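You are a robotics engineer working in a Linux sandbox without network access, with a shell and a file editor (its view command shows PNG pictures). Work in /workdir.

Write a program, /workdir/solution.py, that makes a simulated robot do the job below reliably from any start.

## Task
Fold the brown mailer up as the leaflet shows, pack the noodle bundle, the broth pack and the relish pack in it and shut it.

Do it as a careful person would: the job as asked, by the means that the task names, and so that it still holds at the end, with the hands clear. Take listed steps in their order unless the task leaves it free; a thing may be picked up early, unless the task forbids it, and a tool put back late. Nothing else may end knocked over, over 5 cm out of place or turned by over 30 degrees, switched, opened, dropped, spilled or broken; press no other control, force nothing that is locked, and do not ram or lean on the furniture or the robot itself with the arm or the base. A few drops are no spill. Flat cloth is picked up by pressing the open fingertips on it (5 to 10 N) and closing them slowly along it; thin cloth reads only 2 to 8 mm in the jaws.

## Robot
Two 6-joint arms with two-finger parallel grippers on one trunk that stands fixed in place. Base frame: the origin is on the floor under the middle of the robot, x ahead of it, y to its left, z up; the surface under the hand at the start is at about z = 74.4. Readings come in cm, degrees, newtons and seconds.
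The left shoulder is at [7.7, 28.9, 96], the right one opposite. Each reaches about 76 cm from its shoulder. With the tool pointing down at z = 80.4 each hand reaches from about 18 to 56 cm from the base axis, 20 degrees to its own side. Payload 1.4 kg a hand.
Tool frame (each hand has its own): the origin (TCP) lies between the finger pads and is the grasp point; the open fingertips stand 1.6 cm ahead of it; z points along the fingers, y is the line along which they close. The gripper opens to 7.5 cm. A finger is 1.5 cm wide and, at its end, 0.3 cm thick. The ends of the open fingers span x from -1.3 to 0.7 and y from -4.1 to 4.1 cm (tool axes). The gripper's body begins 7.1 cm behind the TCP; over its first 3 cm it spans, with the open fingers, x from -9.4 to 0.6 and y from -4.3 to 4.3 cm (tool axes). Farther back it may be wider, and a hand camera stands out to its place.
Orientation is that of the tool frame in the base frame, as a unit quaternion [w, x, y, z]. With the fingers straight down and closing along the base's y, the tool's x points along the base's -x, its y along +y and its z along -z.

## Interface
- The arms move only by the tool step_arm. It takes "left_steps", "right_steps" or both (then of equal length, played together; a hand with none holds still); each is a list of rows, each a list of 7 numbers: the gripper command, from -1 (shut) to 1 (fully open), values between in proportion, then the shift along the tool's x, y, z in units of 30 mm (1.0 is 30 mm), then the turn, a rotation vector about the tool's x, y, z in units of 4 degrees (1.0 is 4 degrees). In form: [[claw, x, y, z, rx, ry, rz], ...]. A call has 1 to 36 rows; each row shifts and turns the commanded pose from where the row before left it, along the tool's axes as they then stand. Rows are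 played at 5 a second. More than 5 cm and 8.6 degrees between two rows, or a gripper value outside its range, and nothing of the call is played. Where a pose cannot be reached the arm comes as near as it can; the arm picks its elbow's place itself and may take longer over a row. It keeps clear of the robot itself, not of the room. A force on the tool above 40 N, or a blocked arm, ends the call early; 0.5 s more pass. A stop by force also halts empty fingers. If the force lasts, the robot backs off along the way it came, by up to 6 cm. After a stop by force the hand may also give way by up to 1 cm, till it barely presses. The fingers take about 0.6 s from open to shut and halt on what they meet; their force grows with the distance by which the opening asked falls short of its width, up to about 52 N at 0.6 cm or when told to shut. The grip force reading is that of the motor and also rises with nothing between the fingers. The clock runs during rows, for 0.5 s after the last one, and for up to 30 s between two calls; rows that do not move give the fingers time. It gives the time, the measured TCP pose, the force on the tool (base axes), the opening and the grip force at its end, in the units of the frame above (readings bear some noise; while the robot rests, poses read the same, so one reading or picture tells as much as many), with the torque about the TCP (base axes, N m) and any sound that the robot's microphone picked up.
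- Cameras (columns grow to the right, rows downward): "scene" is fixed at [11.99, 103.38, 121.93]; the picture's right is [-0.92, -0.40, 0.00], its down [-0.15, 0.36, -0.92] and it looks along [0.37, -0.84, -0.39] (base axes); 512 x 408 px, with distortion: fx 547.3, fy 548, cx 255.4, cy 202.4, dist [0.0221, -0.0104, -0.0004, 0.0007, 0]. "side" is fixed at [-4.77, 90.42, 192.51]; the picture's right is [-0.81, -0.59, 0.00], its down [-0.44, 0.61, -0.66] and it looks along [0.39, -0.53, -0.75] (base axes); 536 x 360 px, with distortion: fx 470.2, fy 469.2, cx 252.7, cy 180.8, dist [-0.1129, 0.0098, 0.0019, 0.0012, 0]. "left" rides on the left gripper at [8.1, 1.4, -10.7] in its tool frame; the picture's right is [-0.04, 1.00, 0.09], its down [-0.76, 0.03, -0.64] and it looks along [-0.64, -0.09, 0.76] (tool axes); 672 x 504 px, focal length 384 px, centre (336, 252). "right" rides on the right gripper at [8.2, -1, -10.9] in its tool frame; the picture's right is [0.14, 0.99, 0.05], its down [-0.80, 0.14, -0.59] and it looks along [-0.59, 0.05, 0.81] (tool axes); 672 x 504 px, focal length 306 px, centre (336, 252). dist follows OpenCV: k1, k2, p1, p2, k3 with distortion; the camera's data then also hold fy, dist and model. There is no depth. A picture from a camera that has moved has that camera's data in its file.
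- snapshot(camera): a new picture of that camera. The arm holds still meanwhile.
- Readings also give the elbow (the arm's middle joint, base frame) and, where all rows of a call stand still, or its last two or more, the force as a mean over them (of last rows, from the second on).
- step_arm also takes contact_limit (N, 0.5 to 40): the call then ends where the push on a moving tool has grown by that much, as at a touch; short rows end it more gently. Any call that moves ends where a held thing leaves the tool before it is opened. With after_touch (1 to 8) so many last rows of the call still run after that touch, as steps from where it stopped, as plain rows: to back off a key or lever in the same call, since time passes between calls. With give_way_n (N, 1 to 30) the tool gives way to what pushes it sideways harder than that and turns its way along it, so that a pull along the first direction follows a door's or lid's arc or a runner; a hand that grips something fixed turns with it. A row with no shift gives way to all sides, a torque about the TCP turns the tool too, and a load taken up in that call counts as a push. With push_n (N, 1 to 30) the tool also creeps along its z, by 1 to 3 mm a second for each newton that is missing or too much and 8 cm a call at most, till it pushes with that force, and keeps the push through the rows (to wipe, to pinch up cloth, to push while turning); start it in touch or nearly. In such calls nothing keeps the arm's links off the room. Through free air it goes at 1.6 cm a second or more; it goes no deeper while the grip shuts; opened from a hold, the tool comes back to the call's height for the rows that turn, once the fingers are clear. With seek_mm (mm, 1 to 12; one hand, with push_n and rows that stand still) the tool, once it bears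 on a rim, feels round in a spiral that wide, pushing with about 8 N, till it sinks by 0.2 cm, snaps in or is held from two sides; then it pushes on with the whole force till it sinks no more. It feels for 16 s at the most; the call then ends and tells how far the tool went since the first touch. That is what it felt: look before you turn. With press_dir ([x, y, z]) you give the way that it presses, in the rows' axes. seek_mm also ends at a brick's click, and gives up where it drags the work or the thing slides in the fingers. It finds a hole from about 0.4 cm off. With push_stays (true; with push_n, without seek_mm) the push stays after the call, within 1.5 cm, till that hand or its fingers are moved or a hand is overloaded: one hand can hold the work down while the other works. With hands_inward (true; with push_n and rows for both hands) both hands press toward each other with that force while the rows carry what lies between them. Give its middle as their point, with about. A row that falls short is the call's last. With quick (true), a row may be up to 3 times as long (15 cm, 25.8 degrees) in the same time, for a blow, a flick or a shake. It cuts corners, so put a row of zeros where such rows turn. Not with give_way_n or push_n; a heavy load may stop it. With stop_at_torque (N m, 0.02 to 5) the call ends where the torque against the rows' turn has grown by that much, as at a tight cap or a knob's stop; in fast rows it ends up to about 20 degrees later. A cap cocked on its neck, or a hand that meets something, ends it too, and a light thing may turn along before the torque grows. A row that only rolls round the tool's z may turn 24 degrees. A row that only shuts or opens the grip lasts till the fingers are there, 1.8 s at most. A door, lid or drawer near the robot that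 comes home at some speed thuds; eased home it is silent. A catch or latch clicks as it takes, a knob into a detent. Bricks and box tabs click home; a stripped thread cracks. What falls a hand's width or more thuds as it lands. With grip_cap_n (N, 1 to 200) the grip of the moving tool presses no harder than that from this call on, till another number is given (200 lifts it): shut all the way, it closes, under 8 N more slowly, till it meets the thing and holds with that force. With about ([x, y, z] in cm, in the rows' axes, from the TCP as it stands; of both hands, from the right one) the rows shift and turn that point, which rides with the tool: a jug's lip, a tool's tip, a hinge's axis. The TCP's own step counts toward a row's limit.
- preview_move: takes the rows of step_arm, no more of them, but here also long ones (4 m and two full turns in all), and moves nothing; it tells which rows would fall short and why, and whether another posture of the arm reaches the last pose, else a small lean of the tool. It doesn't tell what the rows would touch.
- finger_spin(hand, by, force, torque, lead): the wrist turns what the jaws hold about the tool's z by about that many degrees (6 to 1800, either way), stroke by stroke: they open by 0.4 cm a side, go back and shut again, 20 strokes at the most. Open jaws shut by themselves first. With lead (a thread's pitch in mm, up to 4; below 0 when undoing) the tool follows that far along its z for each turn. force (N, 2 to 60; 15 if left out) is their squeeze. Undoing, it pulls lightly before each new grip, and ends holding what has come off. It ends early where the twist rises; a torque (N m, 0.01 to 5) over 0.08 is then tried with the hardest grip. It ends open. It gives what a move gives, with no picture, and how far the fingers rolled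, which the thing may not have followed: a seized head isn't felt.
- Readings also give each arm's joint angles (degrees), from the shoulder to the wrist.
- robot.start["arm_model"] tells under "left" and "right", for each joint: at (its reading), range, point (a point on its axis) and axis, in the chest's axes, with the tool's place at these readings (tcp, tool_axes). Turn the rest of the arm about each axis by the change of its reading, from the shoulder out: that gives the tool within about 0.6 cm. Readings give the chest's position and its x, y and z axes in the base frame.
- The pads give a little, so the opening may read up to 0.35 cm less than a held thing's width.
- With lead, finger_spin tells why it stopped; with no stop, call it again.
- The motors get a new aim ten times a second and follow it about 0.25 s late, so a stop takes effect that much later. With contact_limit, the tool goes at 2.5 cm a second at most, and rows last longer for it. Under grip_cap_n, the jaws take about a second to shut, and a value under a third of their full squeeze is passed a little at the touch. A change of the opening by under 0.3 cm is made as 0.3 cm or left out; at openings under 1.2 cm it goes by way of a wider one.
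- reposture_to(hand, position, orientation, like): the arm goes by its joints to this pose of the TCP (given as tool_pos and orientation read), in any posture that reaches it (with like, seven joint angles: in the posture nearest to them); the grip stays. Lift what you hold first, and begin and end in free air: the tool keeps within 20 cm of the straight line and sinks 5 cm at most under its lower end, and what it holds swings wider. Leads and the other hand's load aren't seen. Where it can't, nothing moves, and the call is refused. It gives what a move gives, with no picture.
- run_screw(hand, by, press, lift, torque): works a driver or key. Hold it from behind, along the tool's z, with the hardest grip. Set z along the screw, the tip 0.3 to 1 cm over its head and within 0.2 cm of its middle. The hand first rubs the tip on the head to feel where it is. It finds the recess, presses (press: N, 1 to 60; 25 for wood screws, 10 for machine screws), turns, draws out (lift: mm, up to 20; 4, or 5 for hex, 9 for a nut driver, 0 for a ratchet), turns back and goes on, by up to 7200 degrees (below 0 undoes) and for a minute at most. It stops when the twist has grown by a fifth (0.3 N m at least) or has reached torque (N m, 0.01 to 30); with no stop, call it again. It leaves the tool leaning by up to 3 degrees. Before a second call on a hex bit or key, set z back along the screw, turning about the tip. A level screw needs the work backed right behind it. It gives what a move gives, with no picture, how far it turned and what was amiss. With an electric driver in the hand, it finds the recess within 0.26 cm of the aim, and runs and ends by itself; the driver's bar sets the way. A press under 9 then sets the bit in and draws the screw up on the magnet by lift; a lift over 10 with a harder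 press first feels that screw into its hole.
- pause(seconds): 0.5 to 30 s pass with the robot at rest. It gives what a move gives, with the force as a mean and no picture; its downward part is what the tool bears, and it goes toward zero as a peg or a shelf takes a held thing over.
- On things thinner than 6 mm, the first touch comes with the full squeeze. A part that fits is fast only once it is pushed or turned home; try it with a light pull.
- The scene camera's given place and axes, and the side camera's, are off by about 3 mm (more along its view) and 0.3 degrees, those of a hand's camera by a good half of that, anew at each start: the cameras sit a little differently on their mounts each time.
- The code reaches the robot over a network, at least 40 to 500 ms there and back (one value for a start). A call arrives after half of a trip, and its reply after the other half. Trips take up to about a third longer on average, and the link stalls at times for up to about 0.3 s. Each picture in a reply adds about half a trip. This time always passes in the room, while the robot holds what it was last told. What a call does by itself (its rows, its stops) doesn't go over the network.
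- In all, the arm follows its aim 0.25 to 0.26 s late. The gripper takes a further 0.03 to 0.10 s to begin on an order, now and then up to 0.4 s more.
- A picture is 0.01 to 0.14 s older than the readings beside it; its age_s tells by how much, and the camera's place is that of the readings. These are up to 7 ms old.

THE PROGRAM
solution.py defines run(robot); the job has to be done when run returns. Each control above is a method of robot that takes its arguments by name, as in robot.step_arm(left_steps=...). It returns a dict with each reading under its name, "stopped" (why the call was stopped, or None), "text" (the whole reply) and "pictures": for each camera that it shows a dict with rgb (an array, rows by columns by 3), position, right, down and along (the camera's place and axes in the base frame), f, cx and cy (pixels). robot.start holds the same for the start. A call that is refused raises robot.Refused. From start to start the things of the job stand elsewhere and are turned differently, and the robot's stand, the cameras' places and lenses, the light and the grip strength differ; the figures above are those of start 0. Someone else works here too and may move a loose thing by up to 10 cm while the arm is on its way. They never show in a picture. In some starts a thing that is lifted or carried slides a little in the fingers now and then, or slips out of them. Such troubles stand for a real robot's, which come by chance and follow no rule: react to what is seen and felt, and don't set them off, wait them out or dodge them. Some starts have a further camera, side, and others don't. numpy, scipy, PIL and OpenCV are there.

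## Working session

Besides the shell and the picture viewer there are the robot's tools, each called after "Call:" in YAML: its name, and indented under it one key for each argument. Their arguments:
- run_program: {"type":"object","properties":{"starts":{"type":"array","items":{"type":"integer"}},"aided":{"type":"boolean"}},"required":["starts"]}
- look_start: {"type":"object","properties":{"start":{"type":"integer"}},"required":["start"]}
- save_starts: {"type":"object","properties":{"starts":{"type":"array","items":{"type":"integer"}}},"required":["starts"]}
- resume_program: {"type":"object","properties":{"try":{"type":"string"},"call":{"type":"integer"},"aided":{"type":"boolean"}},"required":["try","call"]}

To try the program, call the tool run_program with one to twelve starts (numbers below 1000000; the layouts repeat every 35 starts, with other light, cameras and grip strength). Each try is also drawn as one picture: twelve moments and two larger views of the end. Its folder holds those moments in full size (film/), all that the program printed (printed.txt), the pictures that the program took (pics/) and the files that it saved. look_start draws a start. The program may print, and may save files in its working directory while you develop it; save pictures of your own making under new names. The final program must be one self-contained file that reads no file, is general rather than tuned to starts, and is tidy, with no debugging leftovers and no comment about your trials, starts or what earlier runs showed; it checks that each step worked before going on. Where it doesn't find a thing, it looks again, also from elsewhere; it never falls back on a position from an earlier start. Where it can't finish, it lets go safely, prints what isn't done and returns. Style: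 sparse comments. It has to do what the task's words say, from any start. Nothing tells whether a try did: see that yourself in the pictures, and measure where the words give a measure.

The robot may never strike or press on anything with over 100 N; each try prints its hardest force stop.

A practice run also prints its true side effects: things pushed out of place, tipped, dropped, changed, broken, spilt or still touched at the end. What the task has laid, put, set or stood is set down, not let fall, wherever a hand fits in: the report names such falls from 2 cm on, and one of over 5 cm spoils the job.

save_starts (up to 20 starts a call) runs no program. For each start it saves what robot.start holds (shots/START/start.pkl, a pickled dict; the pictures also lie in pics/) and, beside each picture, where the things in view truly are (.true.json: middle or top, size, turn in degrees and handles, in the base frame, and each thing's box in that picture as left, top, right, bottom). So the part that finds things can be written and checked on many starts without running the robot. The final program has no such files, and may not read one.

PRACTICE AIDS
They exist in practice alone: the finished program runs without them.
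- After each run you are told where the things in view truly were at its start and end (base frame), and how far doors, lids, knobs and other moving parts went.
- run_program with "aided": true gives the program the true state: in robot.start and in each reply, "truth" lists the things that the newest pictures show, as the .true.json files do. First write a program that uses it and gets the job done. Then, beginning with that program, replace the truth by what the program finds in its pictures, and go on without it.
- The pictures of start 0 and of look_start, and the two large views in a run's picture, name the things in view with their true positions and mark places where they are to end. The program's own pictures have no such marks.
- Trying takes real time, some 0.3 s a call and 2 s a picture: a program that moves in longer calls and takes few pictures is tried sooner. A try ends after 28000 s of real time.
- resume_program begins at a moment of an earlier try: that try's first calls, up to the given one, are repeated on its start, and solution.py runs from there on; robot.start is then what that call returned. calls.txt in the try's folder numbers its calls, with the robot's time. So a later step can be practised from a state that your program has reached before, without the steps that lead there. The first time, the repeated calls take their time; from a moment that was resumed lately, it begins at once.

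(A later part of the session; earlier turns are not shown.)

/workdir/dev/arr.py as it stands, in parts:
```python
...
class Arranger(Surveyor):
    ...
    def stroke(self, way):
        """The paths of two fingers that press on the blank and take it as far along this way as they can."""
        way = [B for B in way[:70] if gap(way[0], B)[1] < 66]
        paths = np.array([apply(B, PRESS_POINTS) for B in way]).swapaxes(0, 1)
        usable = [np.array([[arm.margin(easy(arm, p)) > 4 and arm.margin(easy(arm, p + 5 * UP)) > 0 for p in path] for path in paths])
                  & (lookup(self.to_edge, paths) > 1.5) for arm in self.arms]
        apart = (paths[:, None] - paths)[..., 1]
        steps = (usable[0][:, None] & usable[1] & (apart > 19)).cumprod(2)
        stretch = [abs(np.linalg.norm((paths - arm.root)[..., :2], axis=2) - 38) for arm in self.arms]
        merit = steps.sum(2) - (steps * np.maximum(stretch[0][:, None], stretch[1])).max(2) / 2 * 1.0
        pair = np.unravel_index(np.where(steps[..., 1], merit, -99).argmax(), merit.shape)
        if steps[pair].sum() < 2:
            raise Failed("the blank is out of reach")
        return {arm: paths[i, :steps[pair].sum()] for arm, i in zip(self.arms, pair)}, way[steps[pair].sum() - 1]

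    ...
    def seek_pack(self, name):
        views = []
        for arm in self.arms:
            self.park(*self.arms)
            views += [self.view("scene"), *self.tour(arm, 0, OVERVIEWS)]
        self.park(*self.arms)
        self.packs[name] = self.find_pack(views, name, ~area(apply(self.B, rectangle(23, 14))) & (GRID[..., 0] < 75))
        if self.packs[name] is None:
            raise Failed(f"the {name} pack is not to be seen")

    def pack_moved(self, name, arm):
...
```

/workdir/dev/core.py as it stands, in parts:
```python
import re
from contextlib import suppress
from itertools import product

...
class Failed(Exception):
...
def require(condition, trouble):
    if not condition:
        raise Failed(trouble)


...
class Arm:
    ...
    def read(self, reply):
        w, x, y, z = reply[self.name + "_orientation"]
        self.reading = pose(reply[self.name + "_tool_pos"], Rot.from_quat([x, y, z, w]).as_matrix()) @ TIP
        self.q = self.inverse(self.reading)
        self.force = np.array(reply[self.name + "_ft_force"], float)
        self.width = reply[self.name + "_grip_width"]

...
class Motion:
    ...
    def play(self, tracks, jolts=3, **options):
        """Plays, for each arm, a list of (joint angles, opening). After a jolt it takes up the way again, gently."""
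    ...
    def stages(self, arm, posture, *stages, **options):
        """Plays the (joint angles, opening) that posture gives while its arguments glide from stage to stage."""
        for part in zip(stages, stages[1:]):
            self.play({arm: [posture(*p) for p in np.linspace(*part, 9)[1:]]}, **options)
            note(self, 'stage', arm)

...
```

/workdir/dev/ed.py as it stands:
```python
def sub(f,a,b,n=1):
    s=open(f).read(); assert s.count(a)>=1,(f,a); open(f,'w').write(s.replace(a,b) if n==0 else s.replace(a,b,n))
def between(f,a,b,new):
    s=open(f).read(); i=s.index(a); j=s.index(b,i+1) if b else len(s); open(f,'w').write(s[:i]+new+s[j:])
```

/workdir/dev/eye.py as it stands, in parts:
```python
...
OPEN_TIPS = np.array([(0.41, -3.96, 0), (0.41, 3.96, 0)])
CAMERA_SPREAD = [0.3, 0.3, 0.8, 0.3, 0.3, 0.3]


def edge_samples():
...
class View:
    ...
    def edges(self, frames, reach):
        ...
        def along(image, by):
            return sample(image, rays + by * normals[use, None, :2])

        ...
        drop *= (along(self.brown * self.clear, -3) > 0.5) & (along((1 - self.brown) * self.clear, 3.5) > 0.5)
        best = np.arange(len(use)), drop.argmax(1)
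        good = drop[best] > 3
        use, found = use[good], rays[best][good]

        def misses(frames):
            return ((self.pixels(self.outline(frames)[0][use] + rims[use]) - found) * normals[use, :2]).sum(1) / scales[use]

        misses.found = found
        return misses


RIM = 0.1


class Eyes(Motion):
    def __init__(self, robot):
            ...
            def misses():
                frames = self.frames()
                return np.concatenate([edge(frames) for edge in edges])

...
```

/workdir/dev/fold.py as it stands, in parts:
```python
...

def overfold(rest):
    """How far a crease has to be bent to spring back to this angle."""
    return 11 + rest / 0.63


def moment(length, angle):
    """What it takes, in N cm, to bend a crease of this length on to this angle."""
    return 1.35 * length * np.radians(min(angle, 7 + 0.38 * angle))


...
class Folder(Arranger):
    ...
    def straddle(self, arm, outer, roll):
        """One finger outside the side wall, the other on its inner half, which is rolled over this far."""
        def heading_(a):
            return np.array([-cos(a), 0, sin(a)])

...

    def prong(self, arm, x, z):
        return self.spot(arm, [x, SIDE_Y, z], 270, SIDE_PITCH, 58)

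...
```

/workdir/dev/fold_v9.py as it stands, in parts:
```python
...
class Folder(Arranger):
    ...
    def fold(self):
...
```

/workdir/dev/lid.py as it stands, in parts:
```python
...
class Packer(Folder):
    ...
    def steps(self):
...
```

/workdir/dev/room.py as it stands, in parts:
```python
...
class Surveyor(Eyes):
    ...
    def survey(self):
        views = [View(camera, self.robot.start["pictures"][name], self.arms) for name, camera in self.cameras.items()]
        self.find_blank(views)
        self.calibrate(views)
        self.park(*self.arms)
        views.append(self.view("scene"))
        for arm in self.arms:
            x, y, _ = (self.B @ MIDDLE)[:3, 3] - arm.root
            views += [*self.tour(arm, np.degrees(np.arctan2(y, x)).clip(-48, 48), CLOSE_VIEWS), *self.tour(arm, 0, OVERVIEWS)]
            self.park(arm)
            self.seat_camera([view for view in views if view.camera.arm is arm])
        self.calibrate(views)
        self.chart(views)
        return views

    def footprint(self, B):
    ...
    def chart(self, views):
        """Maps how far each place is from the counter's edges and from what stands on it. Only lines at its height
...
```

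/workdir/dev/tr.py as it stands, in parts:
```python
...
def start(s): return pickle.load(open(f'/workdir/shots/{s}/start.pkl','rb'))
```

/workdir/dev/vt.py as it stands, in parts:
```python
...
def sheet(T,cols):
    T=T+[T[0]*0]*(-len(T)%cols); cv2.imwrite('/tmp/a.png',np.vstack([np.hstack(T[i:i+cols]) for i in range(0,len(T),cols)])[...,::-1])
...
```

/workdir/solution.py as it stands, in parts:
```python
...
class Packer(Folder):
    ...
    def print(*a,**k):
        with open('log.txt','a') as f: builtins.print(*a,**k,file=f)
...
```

View /workdir/runs/062_start31/film.png

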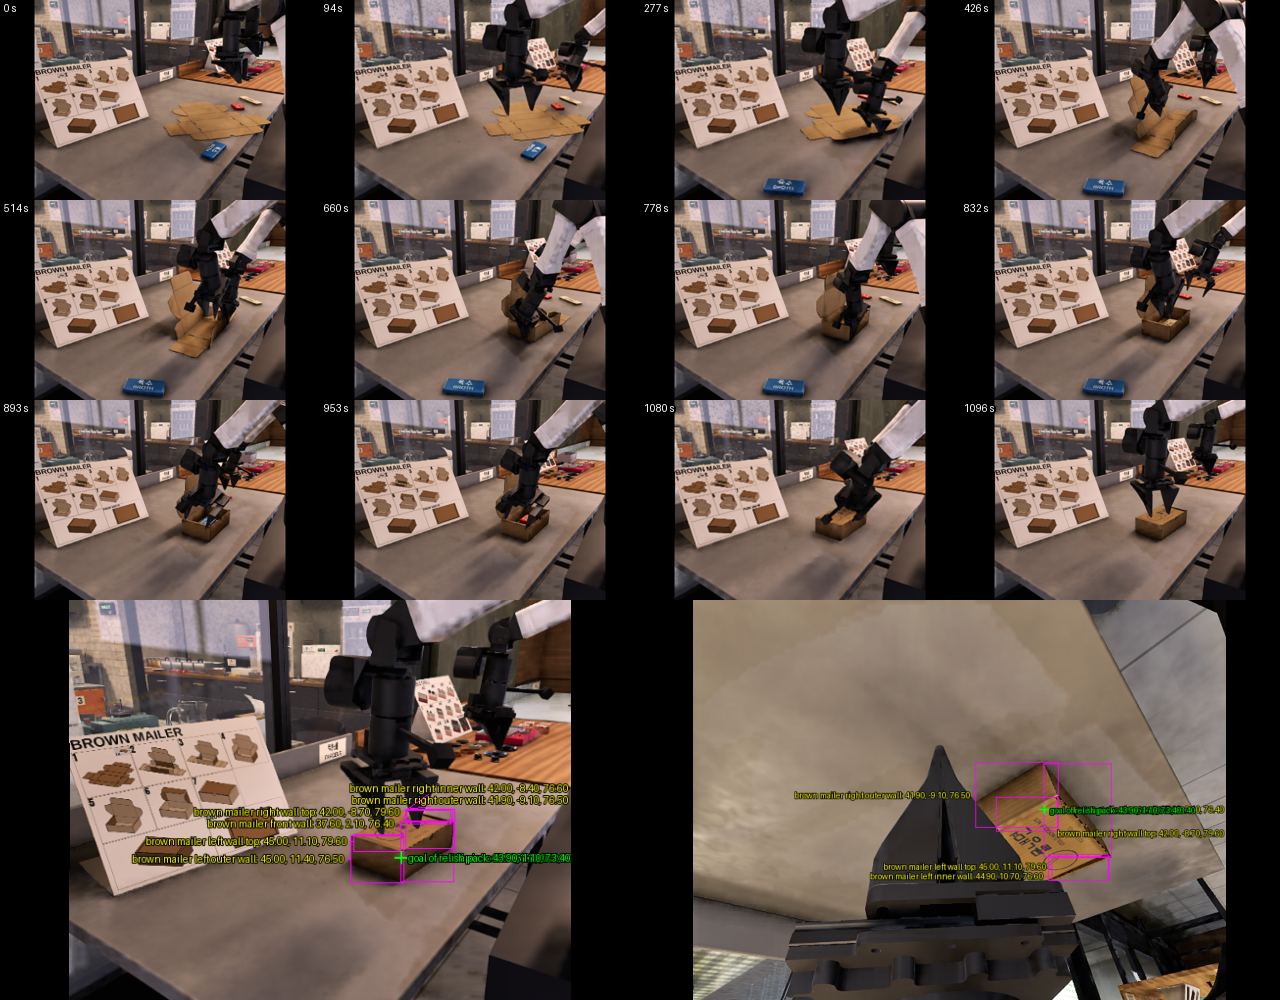

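```bash
cd /workdir/dev; cat > lf.py <<'E'
from vt import *
sift=cv2.SIFT_create()
def im(s): return cv2.resize(start(s)['pictures']['scene']['rgb'],None,fx=2,fy=2,interpolation=cv2.INTER_CUBIC)
ref=im(31); k0,d0=sift.detectAndCompute(ref,np.uint8(np.pad(np.ones((380,480)),((230,ref.shape[0]-610),(0,ref.shape[1]-480)))))
T=[]
for s in range(35):
    I=im(s); k,d=sift.detectAndCompute(I,None); M=[a for a,b in cv2.BFMatcher().knnMatch(d0,d,2) if a.distance<.8*b.distance]
    if len(M)<8: continue
    H,ok=cv2.findHomography(np.float32([k[a.trainIdx].pt for a in M]),np.float32([k0[a.queryIdx].pt for a in M]),cv2.RANSAC,4)
    if H is None or ok.sum()<14: continue
    W=cv2.resize(cv2.warpPerspective(I,H,(480,620))[230:610],None,fx=.55,fy=.55,interpolation=cv2.INTER_AREA); cv2.putText(W,str(s),(5,200),0,.6,(0,255,0),2); T.append((ok.sum(),W))
print(len(T)); sheet([w for _,w in sorted(T,key=lambda t:-t[0])[:15]],5)
E
./py lf.py
cat > /tmp/e.py <<'E'
from ed import *
sub('core.py','import re\nfrom contextlib import suppress\n','"""Folds a flat mailer into a box, packs three things in it and shuts it."""\nimport re\nfrom contextlib import suppress\nfrom functools import partial\n')
sub('eye.py','RIM = 0.1\n\n\n','')
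sub('eye.py','0.3, 0.3, 0.3]\n','0.3, 0.3, 0.3]\nRIM = 0.1  # how far a cut edge\'s outline lies off the middle of the card\n')
sub('arr.py',' / 2 * 1.0',' / 2')
sub('arr.py','''        if steps[pair].sum() < 2:
            raise Failed("the blank is out of reach")
''','''        require(steps[pair].sum() > 1, "the blank is out of reach")
''')
sub('arr.py','''        if self.packs[name] is None:
            raise Failed(f"the {name} pack is not to be seen")
''','''        require(self.packs[name] is not None, f"the {name} pack is not to be seen")
''')
sub('room.py','        self.chart(views)\n        return views\n','        self.chart(views)\n')
between('fold.py','''        for part in zip(stages, stages[1:]):
            self.play({arm: [self.straddle''','\n    def prong','        self.stages(arm, partial(self.straddle, arm), *stages, grip_cap_n=20)\n')
between('fold.py','def overfold','def moment','')
sub('fold.py','heading_(','along(',0)
E
PYTHONPATH=. python3 /tmp/e.py
cat > fin.sh <<'E'
#!/bin/bash
cd /workdir/dev; cat core.py boxm.py eye.py room.py arr.py fold.py lid.py | grep -vE '^\s*(note\(self|self\.last =)' | python3 -c "
import sys; print(sys.stdin.read().replace('        misses.found = found\n',''),end='')" > ../solution.py; python3 -m py_compile ../solution.py
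E
chmod +x fin.sh; ./fin.sh; cd ..; wc solution.py; grep -nE 'note|\.last|truth|open\(' solution.py; awk 'length>130{print NR": "length}' solution.py | tr '\n' ' '; python3 - <<'E'
import ast,re
s=open('/workdir/solution.py').read(); t=ast.parse(s)
names={n.name for n in ast.walk(t) if isinstance(n,(ast.FunctionDef,ast.ClassDef))}|{n.id for n in ast.walk(t) if isinstance(n,ast.Name) and isinstance(n.ctx,ast.Store)}|{n.attr for n in ast.walk(t) if isinstance(n,ast.Attribute) and isinstance(n.ctx,ast.Store)}
print([n for n in names if len(re.findall(r'\b'+n+r'\b',s))<2])
E
```

```text
33
 1634  9566 79162 solution.py
323:        """Leads the tip along path(first..last) against a load, pushing as hard as that takes."""
133: 132 265: 136 411: 131 447: 134 468: 140 551: 136 616: 134 655: 149 782: 135 894: 133 904: 137 910: 134 964: 131 1016: 139 1043: 132 1146: 141 1159: 135 1278: 131 1305: 139 1436: 136 1548: 141 ['run']/workdir/dev/lf.py:12: RuntimeWarning: overflow encountered in scalar negative
  print(len(T)); sheet([w for _,w in sorted(T,key=lambda t:-t[0])[:15]],5)
```

View /tmp/a.png

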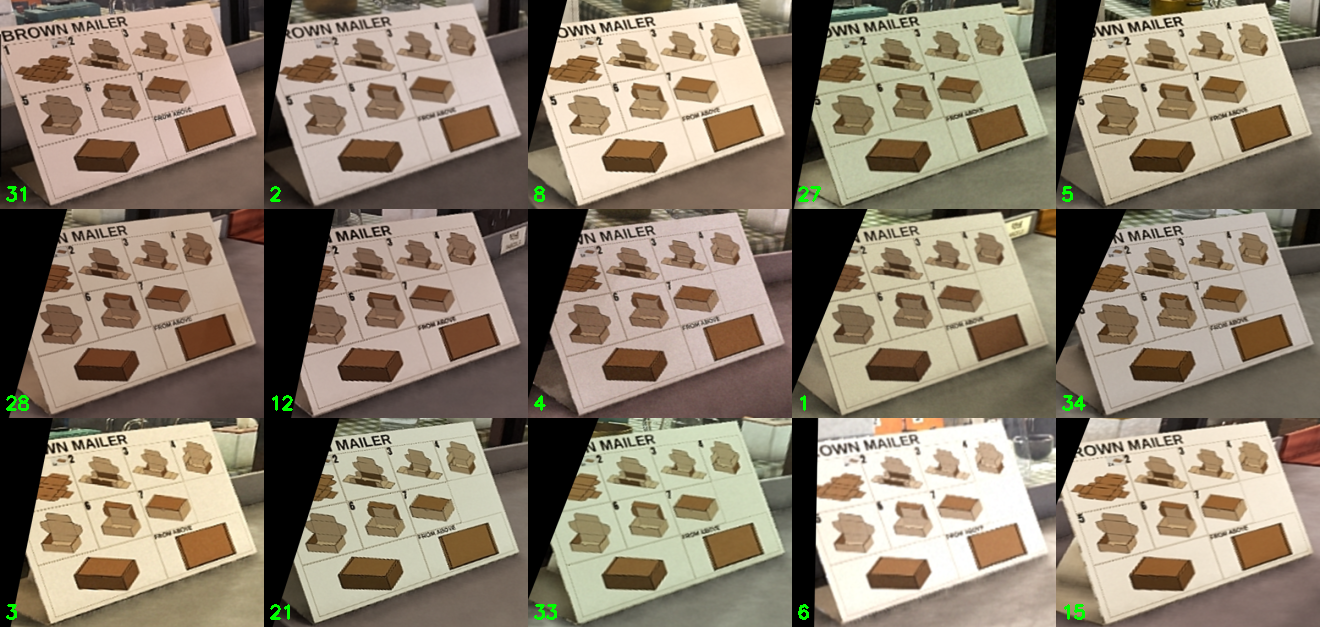

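Call:
run_program:
  starts: [45,81,119,155,191,218,258,302,319,352]

```text
start 45: the program ran to its end; ended at 1235 s after 733 calls; force stops 0; side effects: none; picture: runs/063_start45/film.png
truly, at the start (base frame, cm): brown mailer middle [43.1, -0.3, 73.7], turned -152.0 degrees; noodle bundle middle [33.2, -28.5, 74.4], turned 54.0 degrees; brown mailer inside top [43.3, -0.7, 73.9], turned -152.0 degrees; broth pack middle [63.0, -39.2, 74.3], turned -161.0 degrees; relish pack middle [42.8, 21.9, 74.4], turned -9.0 degrees; brown mailer front wall middle [38.8, 7.6, 73.7], turned to 0.0 degrees (shut 90.0, open 0.0); brown mailer right front ear middle [27.8, 1.5, 73.7], turned to -0.0 degrees (shut 90.0, open 0.0); brown mailer right outer wall middle [31.2, -6.8, 73.7], turned to -0.0 degrees (shut 90.0, open 0.0); brown mailer right wall top middle [28.2, -8.4, 73.7], turned to -0.0 degrees (shut 90.0, open 0.0); brown mailer left front ear middle [49.9, 13.5, 73.7], turned to -0.0 degrees (shut 90.0, open 0.0); brown mailer right back ear middle [36.3, -14.2, 73.7], turned to 0.0 degrees (shut 90.0, open 0.0); brown mailer right lid wing middle [41.6, -21.7, 73.7], turned to 0.0 degrees (shut 90.0, open 0.0); brown mailer right inner wall middle [25.2, -10.1, 73.7], turned to -0.0 degrees (shut 90.0, open 0.0); brown mailer left outer wall middle [55.0, 6.1, 73.7], turned to -0.0 degrees (shut 90.0, open 0.0); brown mailer back wall middle [47.4, -8.3, 73.7], turned to -0.0 degrees (shut 90.0, open 0.0); brown mailer left wall top middle [58.0, 7.8, 73.7], turned to 0.0 degrees (shut 90.0, open 0.0)
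truly, at the end (base frame, cm): brown mailer middle [40.8, 1.5, 73.7], turned -94.0 degrees; noodle bundle middle [40.9, 1.2, 74.7], turned 88.0 degrees; broth pack middle [40.9, 0.6, 76.2], turned -93.0 degrees; relish pack middle [40.7, 1.3, 77.9], turned -93.0 degrees; brown mailer left wall top middle [41.5, 11.5, 80.1], turned to 80.5 degrees (shut 90.0, open 0.0); brown mailer left front ear middle [38.2, 11.7, 76.8], turned to 89.5 degrees (shut 90.0, open 0.0); brown mailer right wall top middle [40.2, -8.5, 80.1], turned to 80.9 degrees (shut 90.0, open 0.0); brown mailer left outer wall middle [41.5, 11.8, 76.9], turned to 89.6 degrees (shut 90.0, open 0.0); brown mailer left inner wall middle [41.5, 11.1, 77.1], turned to 98.7 degrees (shut 90.0, open 0.0); brown mailer left lid wing middle [41.4, 10.2, 77.5], turned to 103.3 degrees (shut 90.0, open 0.0); brown mailer right front ear middle [36.9, -8.3, 76.8], turned to 89.5 degrees (shut 90.0, open 0.0); brown mailer right outer wall middle [40.2, -8.8, 76.9], turned to 89.6 degrees (shut 90.0, open 0.0); brown mailer left back ear middle [44.7, 11.3, 76.7], turned to 89.5 degrees (shut 90.0, open 0.0); brown mailer right inner wall middle [40.2, -8.1, 77.0], turned to 98.3 degrees (shut 90.0, open 0.0); brown mailer front wall middle [34.9, 1.9, 76.9], turned to 89.2 degrees (shut 90.0, open 0.0); brown mailer lid middle [40.9, 1.5, 79.8], turned to 91.1 degrees (shut 90.0, open 0.0)
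truly, parts that move: brown mailer front wall turns from 90 (shut) to 0 (open) degrees: 0 at the start, -21.6 to 146.2 on the way, 89.2 at the end; brown mailer right front ear turns from 90 (shut) to 0 (open) degrees: -0 at the start, -27.6 to 154.4 on the way, 89.5 at the end; brown mailer right outer wall turns from 90 (shut) to 0 (open) degrees: -0 at the start, -1.4 to 90.4 on the way, 89.6 at the end; brown mailer right wall top turns from 90 (shut) to 0 (open) degrees: -0 at the start, -0 to 99 on the way, 80.9 at the end; brown mailer left front ear turns from 90 (shut) to 0 (open) degrees: -0 at the start, -27.6 to 157.4 on the way, 89.5 at the end; brown mailer right back ear turns from 90 (shut) to 0 (open) degrees: 0 at the start, -2.5 to 149.5 on the way, 89.5 at the end; brown mailer right lid wing turns from 90 (shut) to 0 (open) degrees: 0 at the start, 0 to 172 on the way, 103.2 at the end; brown mailer right inner wall turns from 90 (shut) to 0 (open) degrees: -0 at the start, -0 to 105 on the way, 98.3 at the end
Trouble: a pack slipped out
The mailer is folded, packed and shut.

start 81: the program ran to its end; ended at 1173 s after 709 calls; force stops 1, the hardest at 40 N; side effects: none; picture: runs/063_start81/film.png
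truly, at the start (base frame, cm): brown mailer middle [41.2, 6.5, 74.8], turned 135.0 degrees; noodle bundle middle [40.3, -30.3, 75.5], turned -85.0 degrees; brown mailer inside top [40.9, 6.2, 75.0], turned 135.0 degrees; broth pack middle [38.3, 29.8, 75.4], turned 24.0 degrees; relish pack middle [28.0, -33.9, 75.5], turned 33.0 degrees; brown mailer left lid wing middle [36.7, -14.4, 74.8], turned to 0.0 degrees (shut 90.0, open 0.0); brown mailer right outer wall middle [31.5, 16.0, 74.8], turned to -0.0 degrees (shut 90.0, open 0.0); brown mailer right back ear middle [25.9, 9.0, 74.8], turned to 0.0 degrees (shut 90.0, open 0.0); brown mailer right wall top middle [29.1, 18.4, 74.8], turned to 0.0 degrees (shut 90.0, open 0.0); brown mailer back wall middle [34.8, 0.0, 74.8], turned to -0.0 degrees (shut 90.0, open 0.0); brown mailer right inner wall middle [26.6, 20.8, 74.8], turned to 0.0 degrees (shut 90.0, open 0.0); brown mailer left back ear middle [43.9, -8.7, 74.8], turned to 0.0 degrees (shut 90.0, open 0.0); brown mailer right front ear middle [38.4, 21.7, 74.8], turned to -0.0 degrees (shut 90.0, open 0.0); brown mailer lid middle [28.5, -6.3, 74.8], turned to -0.0 degrees (shut 90.0, open 0.0); brown mailer tuck flap middle [22.6, -12.4, 74.8], turned to -0.0 degrees (shut 90.0, open 0.0); brown mailer right lid wing middle [20.3, 1.8, 74.8], turned to 0.0 degrees (shut 90.0, open 0.0)
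truly, at the end (base frame, cm): brown mailer middle [41.5, 0.7, 74.8], turned -94.0 degrees; noodle bundle middle [41.8, 0.5, 75.8], turned 87.0 degrees; brown mailer inside top [41.9, 0.7, 75.0], turned -94.0 degrees; broth pack middle [41.4, 1.1, 77.4], turned -92.0 degrees; relish pack middle [41.3, 0.4, 78.9], turned 89.0 degrees; brown mailer left wall top middle [42.1, 10.7, 81.2], turned to 80.4 degrees (shut 90.0, open 0.0); brown mailer left front ear middle [38.8, 10.9, 77.9], turned to 89.5 degrees (shut 90.0, open 0.0); brown mailer right wall top middle [40.9, -9.3, 81.2], turned to 80.2 degrees (shut 90.0, open 0.0); brown mailer left outer wall middle [42.1, 11.0, 78.0], turned to 89.6 degrees (shut 90.0, open 0.0); brown mailer left inner wall middle [42.1, 10.3, 78.1], turned to 98.9 degrees (shut 90.0, open 0.0); brown mailer right front ear middle [37.6, -9.1, 77.9], turned to 89.5 degrees (shut 90.0, open 0.0); brown mailer left lid wing middle [42.1, 9.4, 78.6], turned to 103.3 degrees (shut 90.0, open 0.0); brown mailer right outer wall middle [40.9, -9.6, 78.0], turned to 89.6 degrees (shut 90.0, open 0.0); brown mailer right inner wall middle [40.9, -8.9, 78.1], turned to 99.0 degrees (shut 90.0, open 0.0); brown mailer left back ear middle [45.3, 10.5, 77.8], turned to 89.5 degrees (shut 90.0, open 0.0); brown mailer right lid wing middle [41.0, -7.9, 78.6], turned to 103.2 degrees (shut 90.0, open 0.0)
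truly, parts that move: brown mailer left lid wing turns from 90 (shut) to 0 (open) degrees: 0 at the start, 0 to 172 on the way, 103.3 at the end; brown mailer right outer wall turns from 90 (shut) to 0 (open) degrees: -0 at the start, -1.6 to 90.4 on the way, 89.6 at the end; brown mailer right back ear turns from 90 (shut) to 0 (open) degrees: 0 at the start, -2.5 to 151.2 on the way, 89.5 at the end; brown mailer right wall top turns from 90 (shut) to 0 (open) degrees: 0 at the start, 0 to 98.3 on the way, 80.2 at the end; brown mailer back wall turns from 90 (shut) to 0 (open) degrees: -0 at the start, -0 to 138.6 on the way, 91.2 at the end; brown mailer right inner wall turns from 90 (shut) to 0 (open) degrees: 0 at the start, 0 to 113.1 on the way, 99 at the end; brown mailer left back ear turns from 90 (shut) to 0 (open) degrees: 0 at the start, -0.6 to 150.9 on the way, 89.5 at the end; brown mailer right front ear turns from 90 (shut) to 0 (open) degrees: -0 at the start, -24.3 to 157.2 on the way, 89.5 at the end
The mailer is folded, packed and shut.

start 119: the program ran to its end; ended at 886 s after 719 calls; force stops 2, the hardest at 40 N; side effects: none; picture: runs/063_start119/film.png
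truly, at the start (base frame, cm): brown mailer middle [41.8, 16.4, 74.5], turned 19.0 degrees; noodle bundle middle [34.9, 51.9, 75.1], turned -155.0 degrees; brown mailer inside top [41.7, 16.8, 74.6], turned 19.0 degrees; broth pack middle [35.9, -25.0, 75.1], turned -142.0 degrees; relish pack middle [37.6, -12.2, 75.1], turned -53.0 degrees; brown mailer left front ear middle [32.9, 3.8, 74.5], turned to -0.0 degrees (shut 90.0, open 0.0); brown mailer left inner wall middle [22.6, 9.6, 74.5], turned to 0.0 degrees (shut 90.0, open 0.0); brown mailer left wall top middle [25.8, 10.7, 74.5], turned to 0.0 degrees (shut 90.0, open 0.0); brown mailer left back ear middle [27.0, 20.6, 74.5], turned to 0.0 degrees (shut 90.0, open 0.0); brown mailer left lid wing middle [25.0, 29.5, 74.5], turned to 0.0 degrees (shut 90.0, open 0.0); brown mailer left outer wall middle [29.1, 11.9, 74.5], turned to -0.0 degrees (shut 90.0, open 0.0); brown mailer back wall middle [38.8, 25.0, 74.5], turned to -0.0 degrees (shut 90.0, open 0.0); brown mailer lid middle [35.9, 33.3, 74.5], turned to -0.0 degrees (shut 90.0, open 0.0); brown mailer tuck flap middle [33.0, 41.4, 74.5], turned to -0.0 degrees (shut 90.0, open 0.0); brown mailer front wall middle [44.9, 7.9, 74.5], turned to 0.0 degrees (shut 90.0, open 0.0); brown mailer right lid wing middle [46.7, 37.2, 74.5], turned to 0.0 degrees (shut 90.0, open 0.0)
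truly, at the end (base frame, cm): brown mailer middle [41.7, 1.1, 74.5], turned -98.0 degrees; noodle bundle middle [41.8, 1.4, 75.4], turned 81.0 degrees; brown mailer inside top [42.1, 1.0, 74.6], turned -98.0 degrees; broth pack middle [41.1, 0.5, 76.9], turned -100.0 degrees; relish pack middle [41.6, 0.3, 78.6], turned 79.0 degrees; brown mailer left wall top middle [43.2, 11.0, 80.8], turned to 80.6 degrees (shut 90.0, open 0.0); brown mailer left front ear middle [39.9, 11.5, 77.5], turned to 89.5 degrees (shut 90.0, open 0.0); brown mailer right wall top middle [40.3, -8.8, 80.8], turned to 80.6 degrees (shut 90.0, open 0.0); brown mailer left outer wall middle [43.2, 11.3, 77.6], turned to 89.6 degrees (shut 90.0, open 0.0); brown mailer right front ear middle [37.0, -8.3, 77.5], turned to 89.5 degrees (shut 90.0, open 0.0); brown mailer right outer wall middle [40.2, -9.1, 77.6], turned to 89.6 degrees (shut 90.0, open 0.0); brown mailer left inner wall middle [43.1, 10.6, 77.8], turned to 98.6 degrees (shut 90.0, open 0.0); brown mailer left lid wing middle [43.0, 9.7, 78.3], turned to 103.3 degrees (shut 90.0, open 0.0); brown mailer right inner wall middle [40.3, -8.4, 77.8], turned to 98.7 degrees (shut 90.0, open 0.0); brown mailer right lid wing middle [40.5, -7.5, 78.2], turned to 102.7 degrees (shut 90.0, open 0.0); brown mailer right back ear middle [43.5, -9.3, 77.4], turned to 89.5 degrees (shut 90.0, open 0.0)
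truly, parts that move: brown mailer left front ear turns from 90 (shut) to 0 (open) degrees: -0 at the start, -9.5 to 154.5 on the way, 89.5 at the end; brown mailer left inner wall turns from 90 (shut) to 0 (open) degrees: 0 at the start, 0 to 109.7 on the way, 98.6 at the end; brown mailer left wall top turns from 90 (shut) to 0 (open) degrees: 0 at the start, -0.1 to 93.7 on the way, 80.6 at the end; brown mailer left back ear turns from 90 (shut) to 0 (open) degrees: 0 at the start, -0.3 to 152.1 on the way, 89.5 at the end; brown mailer left lid wing turns from 90 (shut) to 0 (open) degrees: 0 at the start, 0 to 172 on the way, 103.3 at the end; brown mailer left outer wall turns from 90 (shut) to 0 (open) degrees: -0 at the start, -0.3 to 90.5 on the way, 89.6 at the end; brown mailer back wall turns from 90 (shut) to 0 (open) degrees: -0 at the start, -0 to 138.6 on the way, 91.2 at the end; brown mailer lid turns from 90 (shut) to 0 (open) degrees: -0 at the start, -5.8 to 91.1 on the way, 91.1 at the end
The mailer is folded, packed and shut.

start 155: the program ran to its end; ended at 902 s after 723 calls; force stops 0; side effects: none; picture: runs/063_start155/film.png
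truly, at the start (base frame, cm): brown mailer middle [40.7, 15.5, 73.8], turned 60.0 degrees; noodle bundle middle [38.7, 45.3, 74.4], turned -142.0 degrees; brown mailer inside top [40.3, 15.7, 74.0], turned 60.0 degrees; broth pack middle [31.5, -23.4, 74.5], turned -4.0 degrees; relish pack middle [39.4, -7.8, 74.5], turned 77.0 degrees; brown mailer right lid wing middle [30.9, 34.5, 73.8], turned to 0.0 degrees (shut 90.0, open 0.0); brown mailer lid middle [25.1, 24.5, 73.8], turned to -0.0 degrees (shut 90.0, open 0.0); brown mailer right back ear middle [39.3, 30.9, 73.8], turned to 0.0 degrees (shut 90.0, open 0.0); brown mailer back wall middle [32.8, 20.1, 73.8], turned to -0.0 degrees (shut 90.0, open 0.0); brown mailer left inner wall middle [30.4, -2.1, 73.8], turned to 0.0 degrees (shut 90.0, open 0.0); brown mailer left wall top middle [32.1, 0.8, 73.8], turned to 0.0 degrees (shut 90.0, open 0.0); brown mailer tuck flap middle [17.8, 28.8, 73.8], turned to -0.0 degrees (shut 90.0, open 0.0); brown mailer left outer wall middle [33.9, 3.8, 73.8], turned to -0.0 degrees (shut 90.0, open 0.0); brown mailer right outer wall middle [47.4, 27.2, 73.8], turned to -0.0 degrees (shut 90.0, open 0.0); brown mailer left back ear middle [26.6, 9.1, 73.8], turned to 0.0 degrees (shut 90.0, open 0.0); brown mailer right wall top middle [49.2, 30.2, 73.8], turned to 0.0 degrees (shut 90.0, open 0.0)
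truly, at the end (base frame, cm): brown mailer middle [41.8, 1.4, 73.8], turned -91.0 degrees; noodle bundle middle [42.1, 1.1, 74.7], turned 89.0 degrees; brown mailer inside top [42.2, 1.4, 74.0], turned -91.0 degrees; broth pack middle [41.7, 1.3, 76.3], turned 88.0 degrees; relish pack middle [41.7, 1.4, 78.0], turned 90.0 degrees; brown mailer left wall top middle [42.0, 11.4, 80.2], turned to 80.5 degrees (shut 90.0, open 0.0); brown mailer left front ear middle [38.7, 11.5, 76.9], turned to 89.5 degrees (shut 90.0, open 0.0); brown mailer right wall top middle [41.6, -8.6, 80.2], turned to 80.3 degrees (shut 90.0, open 0.0); brown mailer left outer wall middle [42.1, 11.7, 77.0], turned to 89.6 degrees (shut 90.0, open 0.0); brown mailer left inner wall middle [42.0, 11.0, 77.1], turned to 98.7 degrees (shut 90.0, open 0.0); brown mailer right front ear middle [38.3, -8.6, 76.9], turned to 89.5 degrees (shut 90.0, open 0.0); brown mailer left lid wing middle [42.1, 10.0, 77.6], turned to 103.3 degrees (shut 90.0, open 0.0); brown mailer right outer wall middle [41.6, -9.0, 77.0], turned to 89.6 degrees (shut 90.0, open 0.0); brown mailer right inner wall middle [41.6, -8.3, 77.1], turned to 99.0 degrees (shut 90.0, open 0.0); brown mailer left back ear middle [45.3, 11.3, 76.8], turned to 89.5 degrees (shut 90.0, open 0.0); brown mailer right lid wing middle [41.7, -7.3, 77.6], turned to 103.0 degrees (shut 90.0, open 0.0)
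truly, parts that move: brown mailer right lid wing turns from 90 (shut) to 0 (open) degrees: 0 at the start, -0.5 to 172 on the way, 103 at the end; brown mailer lid turns from 90 (shut) to 0 (open) degrees: -0 at the start, -5.7 to 91.1 on the way, 91.1 at the end; brown mailer right back ear turns from 90 (shut) to 0 (open) degrees: 0 at the start, -2.3 to 148.8 on the way, 89.5 at the end; brown mailer back wall turns from 90 (shut) to 0 (open) degrees: -0 at the start, -0 to 138.4 on the way, 91.2 at the end; brown mailer left inner wall turns from 90 (shut) to 0 (open) degrees: 0 at the start, 0 to 110.3 on the way, 98.7 at the end; brown mailer left wall top turns from 90 (shut) to 0 (open) degrees: 0 at the start, 0 to 98.9 on the way, 80.5 at the end; brown mailer tuck flap turns from 90 (shut) to 0 (open) degrees: -0 at the start, -0 to 115.2 on the way, 88.5 at the end; brown mailer left outer wall turns from 90 (shut) to 0 (open) degrees: -0 at the start, -1.1 to 90.4 on the way, 89.6 at the end
The mailer is folded, packed and shut.

start 191: the program ran to its end; ended at 875 s after 637 calls; force stops 0; side effects: none; picture: runs/063_start191/film.png
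truly, at the start (base frame, cm): brown mailer middle [40.8, -9.2, 75.0], turned -105.0 degrees; noodle bundle middle [60.2, 20.6, 75.7], turned 134.0 degrees; brown mailer inside top [41.2, -9.3, 75.2], turned -105.0 degrees; broth pack middle [38.0, -47.3, 75.7], turned 98.0 degrees; relish pack middle [49.5, -35.9, 75.7], turned -16.0 degrees; brown mailer left front ear middle [35.4, 5.2, 75.0], turned to -0.0 degrees (shut 90.0, open 0.0); brown mailer front wall middle [32.1, -6.9, 75.0], turned to 0.0 degrees (shut 90.0, open 0.0); brown mailer right inner wall middle [35.6, -29.0, 75.0], turned to 0.0 degrees (shut 90.0, open 0.0); brown mailer right wall top middle [36.5, -25.7, 75.0], turned to 0.0 degrees (shut 90.0, open 0.0); brown mailer right front ear middle [29.0, -19.2, 75.0], turned to -0.0 degrees (shut 90.0, open 0.0); brown mailer right outer wall middle [37.4, -22.3, 75.0], turned to -0.0 degrees (shut 90.0, open 0.0); brown mailer left outer wall middle [44.2, 3.8, 75.0], turned to -0.0 degrees (shut 90.0, open 0.0); brown mailer left wall top middle [45.1, 7.2, 75.0], turned to 0.0 degrees (shut 90.0, open 0.0); brown mailer right back ear middle [46.2, -23.7, 75.0], turned to 0.0 degrees (shut 90.0, open 0.0); brown mailer left inner wall middle [46.0, 10.5, 75.0], turned to 0.0 degrees (shut 90.0, open 0.0); brown mailer left back ear middle [52.6, 0.7, 75.0], turned to 0.0 degrees (shut 90.0, open 0.0)
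truly, at the end (base frame, cm): brown mailer middle [42.0, 1.2, 75.0], turned -94.0 degrees; noodle bundle middle [42.0, 2.4, 76.0], turned 87.0 degrees; brown mailer inside top [42.4, 1.1, 75.2], turned -94.0 degrees; broth pack middle [41.6, 1.0, 77.6], turned -94.0 degrees; relish pack middle [41.7, 0.8, 79.2], turned 86.0 degrees; brown mailer left wall top middle [42.6, 11.2, 81.4], turned to 80.9 degrees (shut 90.0, open 0.0); brown mailer left front ear middle [39.3, 11.4, 78.1], turned to 89.5 degrees (shut 90.0, open 0.0); brown mailer left outer wall middle [42.7, 11.5, 78.2], turned to 89.6 degrees (shut 90.0, open 0.0); brown mailer right wall top middle [41.3, -8.8, 81.4], turned to 82.1 degrees (shut 90.0, open 0.0); brown mailer left inner wall middle [42.6, 10.8, 78.3], turned to 98.4 degrees (shut 90.0, open 0.0); brown mailer left lid wing middle [42.6, 9.8, 78.8], turned to 103.3 degrees (shut 90.0, open 0.0); brown mailer right front ear middle [38.0, -8.6, 78.1], turned to 89.5 degrees (shut 90.0, open 0.0); brown mailer right outer wall middle [41.3, -9.2, 78.2], turned to 89.6 degrees (shut 90.0, open 0.0); brown mailer left back ear middle [45.8, 11.0, 78.0], turned to 89.5 degrees (shut 90.0, open 0.0); brown mailer right inner wall middle [41.4, -8.4, 78.3], turned to 97.2 degrees (shut 90.0, open 0.0); brown mailer right lid wing middle [41.5, -7.5, 78.8], turned to 103.0 degrees (shut 90.0, open 0.0)
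truly, parts that move: brown mailer left front ear turns from 90 (shut) to 0 (open) degrees: -0 at the start, -24.2 to 156.3 on the way, 89.5 at the end; brown mailer front wall turns from 90 (shut) to 0 (open) degrees: 0 at the start, -19.9 to 145.1 on the way, 89.2 at the end; brown mailer right inner wall turns from 90 (shut) to 0 (open) degrees: 0 at the start, 0 to 100.1 on the way, 97.2 at the end; brown mailer right wall top turns from 90 (shut) to 0 (open) degrees: 0 at the start, 0 to 99 on the way, 82.1 at the end; brown mailer right front ear turns from 90 (shut) to 0 (open) degrees: -0 at the start, -24.2 to 152.8 on the way, 89.5 at the end; brown mailer right outer wall turns from 90 (shut) to 0 (open) degrees: -0 at the start, -1.6 to 90.4 on the way, 89.6 at the end; brown mailer left outer wall turns from 90 (shut) to 0 (open) degrees: -0 at the start, -1.1 to 90.5 on the way, 89.6 at the end; brown mailer left wall top turns from 90 (shut) to 0 (open) degrees: 0 at the start, 0 to 99 on the way, 80.9 at the end
The mailer is folded, packed and shut.

start 218: the program ran to its end; ended at 1036 s after 712 calls; force stops 0; side effects: none; picture: runs/063_start218/film.png
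truly, at the start (base frame, cm): brown mailer middle [45.0, 1.6, 74.0], turned -67.0 degrees; noodle bundle middle [41.6, -27.2, 74.7], turned -71.0 degrees; brown mailer inside top [45.4, 1.7, 74.2], turned -67.0 degrees; broth pack middle [40.5, 41.4, 74.7], turned 3.0 degrees; relish pack middle [53.6, -26.0, 74.6], turned 167.0 degrees; brown mailer left front ear middle [31.9, 9.7, 74.0], turned to -0.0 degrees (shut 90.0, open 0.0); brown mailer left outer wall middle [39.7, 14.0, 74.0], turned to -0.0 degrees (shut 90.0, open 0.0); brown mailer left wall top middle [38.4, 17.2, 74.0], turned to 0.0 degrees (shut 90.0, open 0.0); brown mailer left inner wall middle [37.0, 20.3, 74.0], turned to 0.0 degrees (shut 90.0, open 0.0); brown mailer front wall middle [36.7, -2.0, 74.0], turned to 0.0 degrees (shut 90.0, open 0.0); brown mailer right front ear middle [41.7, -13.5, 74.0], turned to -0.0 degrees (shut 90.0, open 0.0); brown mailer left back ear middle [48.3, 16.7, 74.0], turned to 0.0 degrees (shut 90.0, open 0.0); brown mailer back wall middle [53.4, 5.1, 74.0], turned to -0.0 degrees (shut 90.0, open 0.0); brown mailer right outer wall middle [50.3, -10.9, 74.0], turned to -0.0 degrees (shut 90.0, open 0.0); brown mailer right wall top middle [51.7, -14.1, 74.0], turned to 0.0 degrees (shut 90.0, open 0.0); brown mailer right inner wall middle [53.0, -17.2, 74.0], turned to 0.0 degrees (shut 90.0, open 0.0)
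truly, at the end (base frame, cm): brown mailer middle [41.2, 1.2, 74.0], turned -94.0 degrees; noodle bundle middle [41.7, 1.0, 75.0], turned 87.0 degrees; brown mailer inside top [41.6, 1.1, 74.2], turned -94.0 degrees; broth pack middle [41.1, 1.6, 76.7], turned -96.0 degrees; relish pack middle [41.3, 0.9, 78.3], turned -96.0 degrees; brown mailer left wall top middle [41.8, 11.2, 80.4], turned to 81.1 degrees (shut 90.0, open 0.0); brown mailer left front ear middle [38.5, 11.4, 77.1], turned to 89.5 degrees (shut 90.0, open 0.0); brown mailer right wall top middle [40.6, -8.8, 80.4], turned to 82.7 degrees (shut 90.0, open 0.0); brown mailer left outer wall middle [41.9, 11.5, 77.2], turned to 89.6 degrees (shut 90.0, open 0.0); brown mailer left inner wall middle [41.8, 10.8, 77.3], turned to 98.2 degrees (shut 90.0, open 0.0); brown mailer left lid wing middle [41.8, 9.8, 77.8], turned to 103.3 degrees (shut 90.0, open 0.0); brown mailer right outer wall middle [40.6, -9.2, 77.2], turned to 89.6 degrees (shut 90.0, open 0.0); brown mailer right inner wall middle [40.6, -8.5, 77.3], turned to 96.6 degrees (shut 90.0, open 0.0); brown mailer left back ear middle [45.0, 11.0, 77.0], turned to 89.5 degrees (shut 90.0, open 0.0); brown mailer right lid wing middle [40.7, -7.5, 77.8], turned to 103.2 degrees (shut 90.0, open 0.0); brown mailer right back ear middle [43.8, -9.0, 77.0], turned to 89.5 degrees (shut 90.0, open 0.0)
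truly, parts that move: brown mailer left front ear turns from 90 (shut) to 0 (open) degrees: -0 at the start, -27.9 to 152.9 on the way, 89.5 at the end; brown mailer left outer wall turns from 90 (shut) to 0 (open) degrees: -0 at the start, -0.9 to 90.5 on the way, 89.6 at the end; brown mailer left wall top turns from 90 (shut) to 0 (open) degrees: 0 at the start, 0 to 98.5 on the way, 81.1 at the end; brown mailer left inner wall turns from 90 (shut) to 0 (open) degrees: 0 at the start, 0 to 108.4 on the way, 98.2 at the end; brown mailer front wall turns from 90 (shut) to 0 (open) degrees: 0 at the start, -22.1 to 146.7 on the way, 89.2 at the end; brown mailer right front ear turns from 90 (shut) to 0 (open) degrees: -0 at the start, -27.9 to 152.3 on the way, 89.5 at the end; brown mailer left back ear turns from 90 (shut) to 0 (open) degrees: 0 at the start, 0 to 151.1 on the way, 89.5 at the end; brown mailer back wall turns from 90 (shut) to 0 (open) degrees: -0 at the start, -0 to 138.8 on the way, 91.2 at the end
The mailer is folded, packed and shut.

start 258: the program ran to its end; ended at 1159 s after 707 calls; force stops 0; side effects: none; picture: runs/063_start258/film.png
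truly, at the start (base frame, cm): brown mailer middle [43.3, 11.8, 74.2], turned -55.0 degrees; noodle bundle middle [37.9, 40.3, 74.8], turned -143.0 degrees; brown mailer inside top [43.6, 12.0, 74.3], turned -55.0 degrees; broth pack middle [48.1, -28.6, 74.8], turned -105.0 degrees; relish pack middle [58.7, -25.8, 74.8], turned -105.0 degrees; brown mailer left front ear middle [28.8, 17.1, 74.2], turned to -0.0 degrees (shut 90.0, open 0.0); brown mailer front wall middle [35.9, 6.7, 74.2], turned to 0.0 degrees (shut 90.0, open 0.0); brown mailer left outer wall middle [35.6, 22.9, 74.2], turned to -0.0 degrees (shut 90.0, open 0.0); brown mailer left wall top middle [33.6, 25.8, 74.2], turned to -0.0 degrees (shut 90.0, open 0.0); brown mailer left inner wall middle [31.7, 28.6, 74.2], turned to 0.0 degrees (shut 90.0, open 0.0); brown mailer left back ear middle [43.4, 27.3, 74.2], turned to 0.0 degrees (shut 90.0, open 0.0); brown mailer back wall middle [50.7, 17.0, 74.2], turned to -0.0 degrees (shut 90.0, open 0.0); brown mailer right front ear middle [43.2, -3.6, 74.2], turned to -0.0 degrees (shut 90.0, open 0.0); brown mailer right outer wall middle [51.0, 0.7, 74.2], turned to -0.0 degrees (shut 90.0, open 0.0); brown mailer left lid wing middle [51.5, 31.6, 74.2], turned to 0.0 degrees (shut 90.0, open 0.0); brown mailer right wall top middle [53.0, -2.1, 74.2], turned to 0.0 degrees (shut 90.0, open 0.0)
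truly, at the end (base frame, cm): brown mailer middle [42.0, 1.5, 74.2], turned -92.0 degrees; noodle bundle middle [42.0, 1.9, 75.1], turned 88.0 degrees; brown mailer inside top [42.4, 1.5, 74.3], turned -92.0 degrees; broth pack middle [42.3, 1.0, 76.7], turned -92.0 degrees; relish pack middle [41.9, 1.2, 78.3], turned -91.0 degrees; brown mailer left wall top middle [42.2, 11.5, 80.5], turned to 80.5 degrees (shut 90.0, open 0.0); brown mailer left front ear middle [38.9, 11.6, 77.2], turned to 89.5 degrees (shut 90.0, open 0.0); brown mailer left outer wall middle [42.2, 11.8, 77.3], turned to 89.6 degrees (shut 90.0, open 0.0); brown mailer right wall top middle [41.7, -8.5, 80.5], turned to 80.5 degrees (shut 90.0, open 0.0); brown mailer left inner wall middle [42.2, 11.1, 77.5], turned to 98.7 degrees (shut 90.0, open 0.0); brown mailer left lid wing middle [42.2, 10.1, 78.0], turned to 103.3 degrees (shut 90.0, open 0.0); brown mailer right front ear middle [38.4, -8.4, 77.2], turned to 89.5 degrees (shut 90.0, open 0.0); brown mailer right outer wall middle [41.7, -8.9, 77.3], turned to 89.6 degrees (shut 90.0, open 0.0); brown mailer left back ear middle [45.4, 11.4, 77.1], turned to 89.5 degrees (shut 90.0, open 0.0); brown mailer right inner wall middle [41.7, -8.2, 77.5], turned to 98.7 degrees (shut 90.0, open 0.0); brown mailer right lid wing middle [41.8, -7.2, 77.9], turned to 102.9 degrees (shut 90.0, open 0.0)
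truly, parts that move: brown mailer left front ear turns from 90 (shut) to 0 (open) degrees: -0 at the start, -25.1 to 155.4 on the way, 89.5 at the end; brown mailer front wall turns from 90 (shut) to 0 (open) degrees: 0 at the start, -22.1 to 145.4 on the way, 89.2 at the end; brown mailer left outer wall turns from 90 (shut) to 0 (open) degrees: -0 at the start, -1.2 to 90.5 on the way, 89.6 at the end; brown mailer left wall top turns from 90 (shut) to 0 (open) degrees: -0 at the start, -0.1 to 98.2 on the way, 80.5 at the end; brown mailer left inner wall turns from 90 (shut) to 0 (open) degrees: 0 at the start, 0 to 107.7 on the way, 98.7 at the end; brown mailer left back ear turns from 90 (shut) to 0 (open) degrees: 0 at the start, 0 to 150.8 on the way, 89.5 at the end; brown mailer back wall turns from 90 (shut) to 0 (open) degrees: -0 at the start, -0 to 138.6 on the way, 91.2 at the end; brown mailer right front ear turns from 90 (shut) to 0 (open) degrees: -0 at the start, -25.1 to 153.8 on the way, 89.5 at the end
The mailer is folded, packed and shut.

start 302: the program ran to its end; ended at 918 s after 686 calls; force stops 0; side effects: none; picture: runs/063_start302/film.png
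truly, at the start (base frame, cm): brown mailer middle [36.5, 13.4, 73.3], turned -83.0 degrees; noodle bundle middle [25.8, -30.7, 74.0], turned -65.0 degrees; brown mailer inside top [36.9, 13.5, 73.4], turned -83.0 degrees; broth pack middle [39.7, 58.5, 74.0], turned 35.0 degrees; relish pack middle [30.3, -19.6, 73.9], turned -18.0 degrees; brown mailer left outer wall middle [34.9, 26.8, 73.3], turned to -0.0 degrees (shut 90.0, open 0.0); brown mailer left wall top middle [34.5, 30.3, 73.3], turned to 0.0 degrees (shut 90.0, open 0.0); brown mailer left inner wall middle [34.1, 33.7, 73.3], turned to 0.0 degrees (shut 90.0, open 0.0); brown mailer left front ear middle [26.2, 24.9, 73.3], turned to -0.0 degrees (shut 90.0, open 0.0); brown mailer left back ear middle [43.9, 27.0, 73.3], turned to 0.0 degrees (shut 90.0, open 0.0); brown mailer front wall middle [27.6, 12.3, 73.3], turned to 0.0 degrees (shut 90.0, open 0.0); brown mailer back wall middle [45.5, 14.5, 73.3], turned to -0.0 degrees (shut 90.0, open 0.0); brown mailer right front ear middle [29.2, -0.2, 73.3], turned to -0.0 degrees (shut 90.0, open 0.0); brown mailer left lid wing middle [53.0, 27.0, 73.3], turned to 0.0 degrees (shut 90.0, open 0.0); brown mailer right inner wall middle [39.0, -6.8, 73.3], turned to 0.0 degrees (shut 90.0, open 0.0); brown mailer right wall top middle [38.6, -3.4, 73.3], turned to 0.0 degrees (shut 90.0, open 0.0)
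truly, at the end (base frame, cm): brown mailer middle [41.0, 1.2, 73.3], turned -95.0 degrees; noodle bundle middle [41.2, 1.2, 74.3], turned 87.0 degrees; broth pack middle [40.9, 1.3, 75.9], turned -95.0 degrees; relish pack middle [40.4, 1.0, 77.5], turned 85.0 degrees; brown mailer left wall top middle [41.8, 11.2, 79.7], turned to 80.6 degrees (shut 90.0, open 0.0); brown mailer right wall top middle [40.2, -8.8, 79.7], turned to 80.7 degrees (shut 90.0, open 0.0); brown mailer left front ear middle [38.5, 11.5, 76.4], turned to 89.5 degrees (shut 90.0, open 0.0); brown mailer left outer wall middle [41.9, 11.5, 76.5], turned to 89.6 degrees (shut 90.0, open 0.0); brown mailer right front ear middle [36.9, -8.5, 76.4], turned to 89.5 degrees (shut 90.0, open 0.0); brown mailer left inner wall middle [41.8, 10.8, 76.6], turned to 98.6 degrees (shut 90.0, open 0.0); brown mailer right outer wall middle [40.2, -9.1, 76.5], turned to 89.6 degrees (shut 90.0, open 0.0); brown mailer left lid wing middle [41.8, 9.8, 77.1], turned to 103.2 degrees (shut 90.0, open 0.0); brown mailer right inner wall middle [40.2, -8.4, 76.6], turned to 98.6 degrees (shut 90.0, open 0.0); brown mailer right lid wing middle [40.4, -7.4, 77.1], turned to 103.1 degrees (shut 90.0, open 0.0); brown mailer left back ear middle [45.0, 10.9, 76.3], turned to 89.5 degrees (shut 90.0, open 0.0); brown mailer front wall middle [35.1, 1.7, 76.4], turned to 89.2 degrees (shut 90.0, open 0.0)
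truly, parts that move: brown mailer left outer wall turns from 90 (shut) to 0 (open) degrees: -0 at the start, -1.2 to 90.4 on the way, 89.6 at the end; brown mailer left wall top turns from 90 (shut) to 0 (open) degrees: 0 at the start, 0 to 99 on the way, 80.6 at the end; brown mailer left inner wall turns from 90 (shut) to 0 (open) degrees: 0 at the start, 0 to 109.3 on the way, 98.6 at the end; brown mailer left front ear turns from 90 (shut) to 0 (open) degrees: -0 at the start, -25.2 to 154.1 on the way, 89.5 at the end; brown mailer left back ear turns from 90 (shut) to 0 (open) degrees: 0 at the start, 0 to 149.5 on the way, 89.5 at the end; brown mailer front wall turns from 90 (shut) to 0 (open) degrees: 0 at the start, -19.8 to 145.5 on the way, 89.2 at the end; brown mailer back wall turns from 90 (shut) to 0 (open) degrees: -0 at the start, -0 to 138.6 on the way, 91.2 at the end; brown mailer right front ear turns from 90 (shut) to 0 (open) degrees: -0 at the start, -25.2 to 154.1 on the way, 89.5 at the end
The mailer is folded, packed and shut.

start 319: the program ran to its end; ended at 921 s after 685 calls; force stops 0; side effects: none; picture: runs/063_start319/film.png
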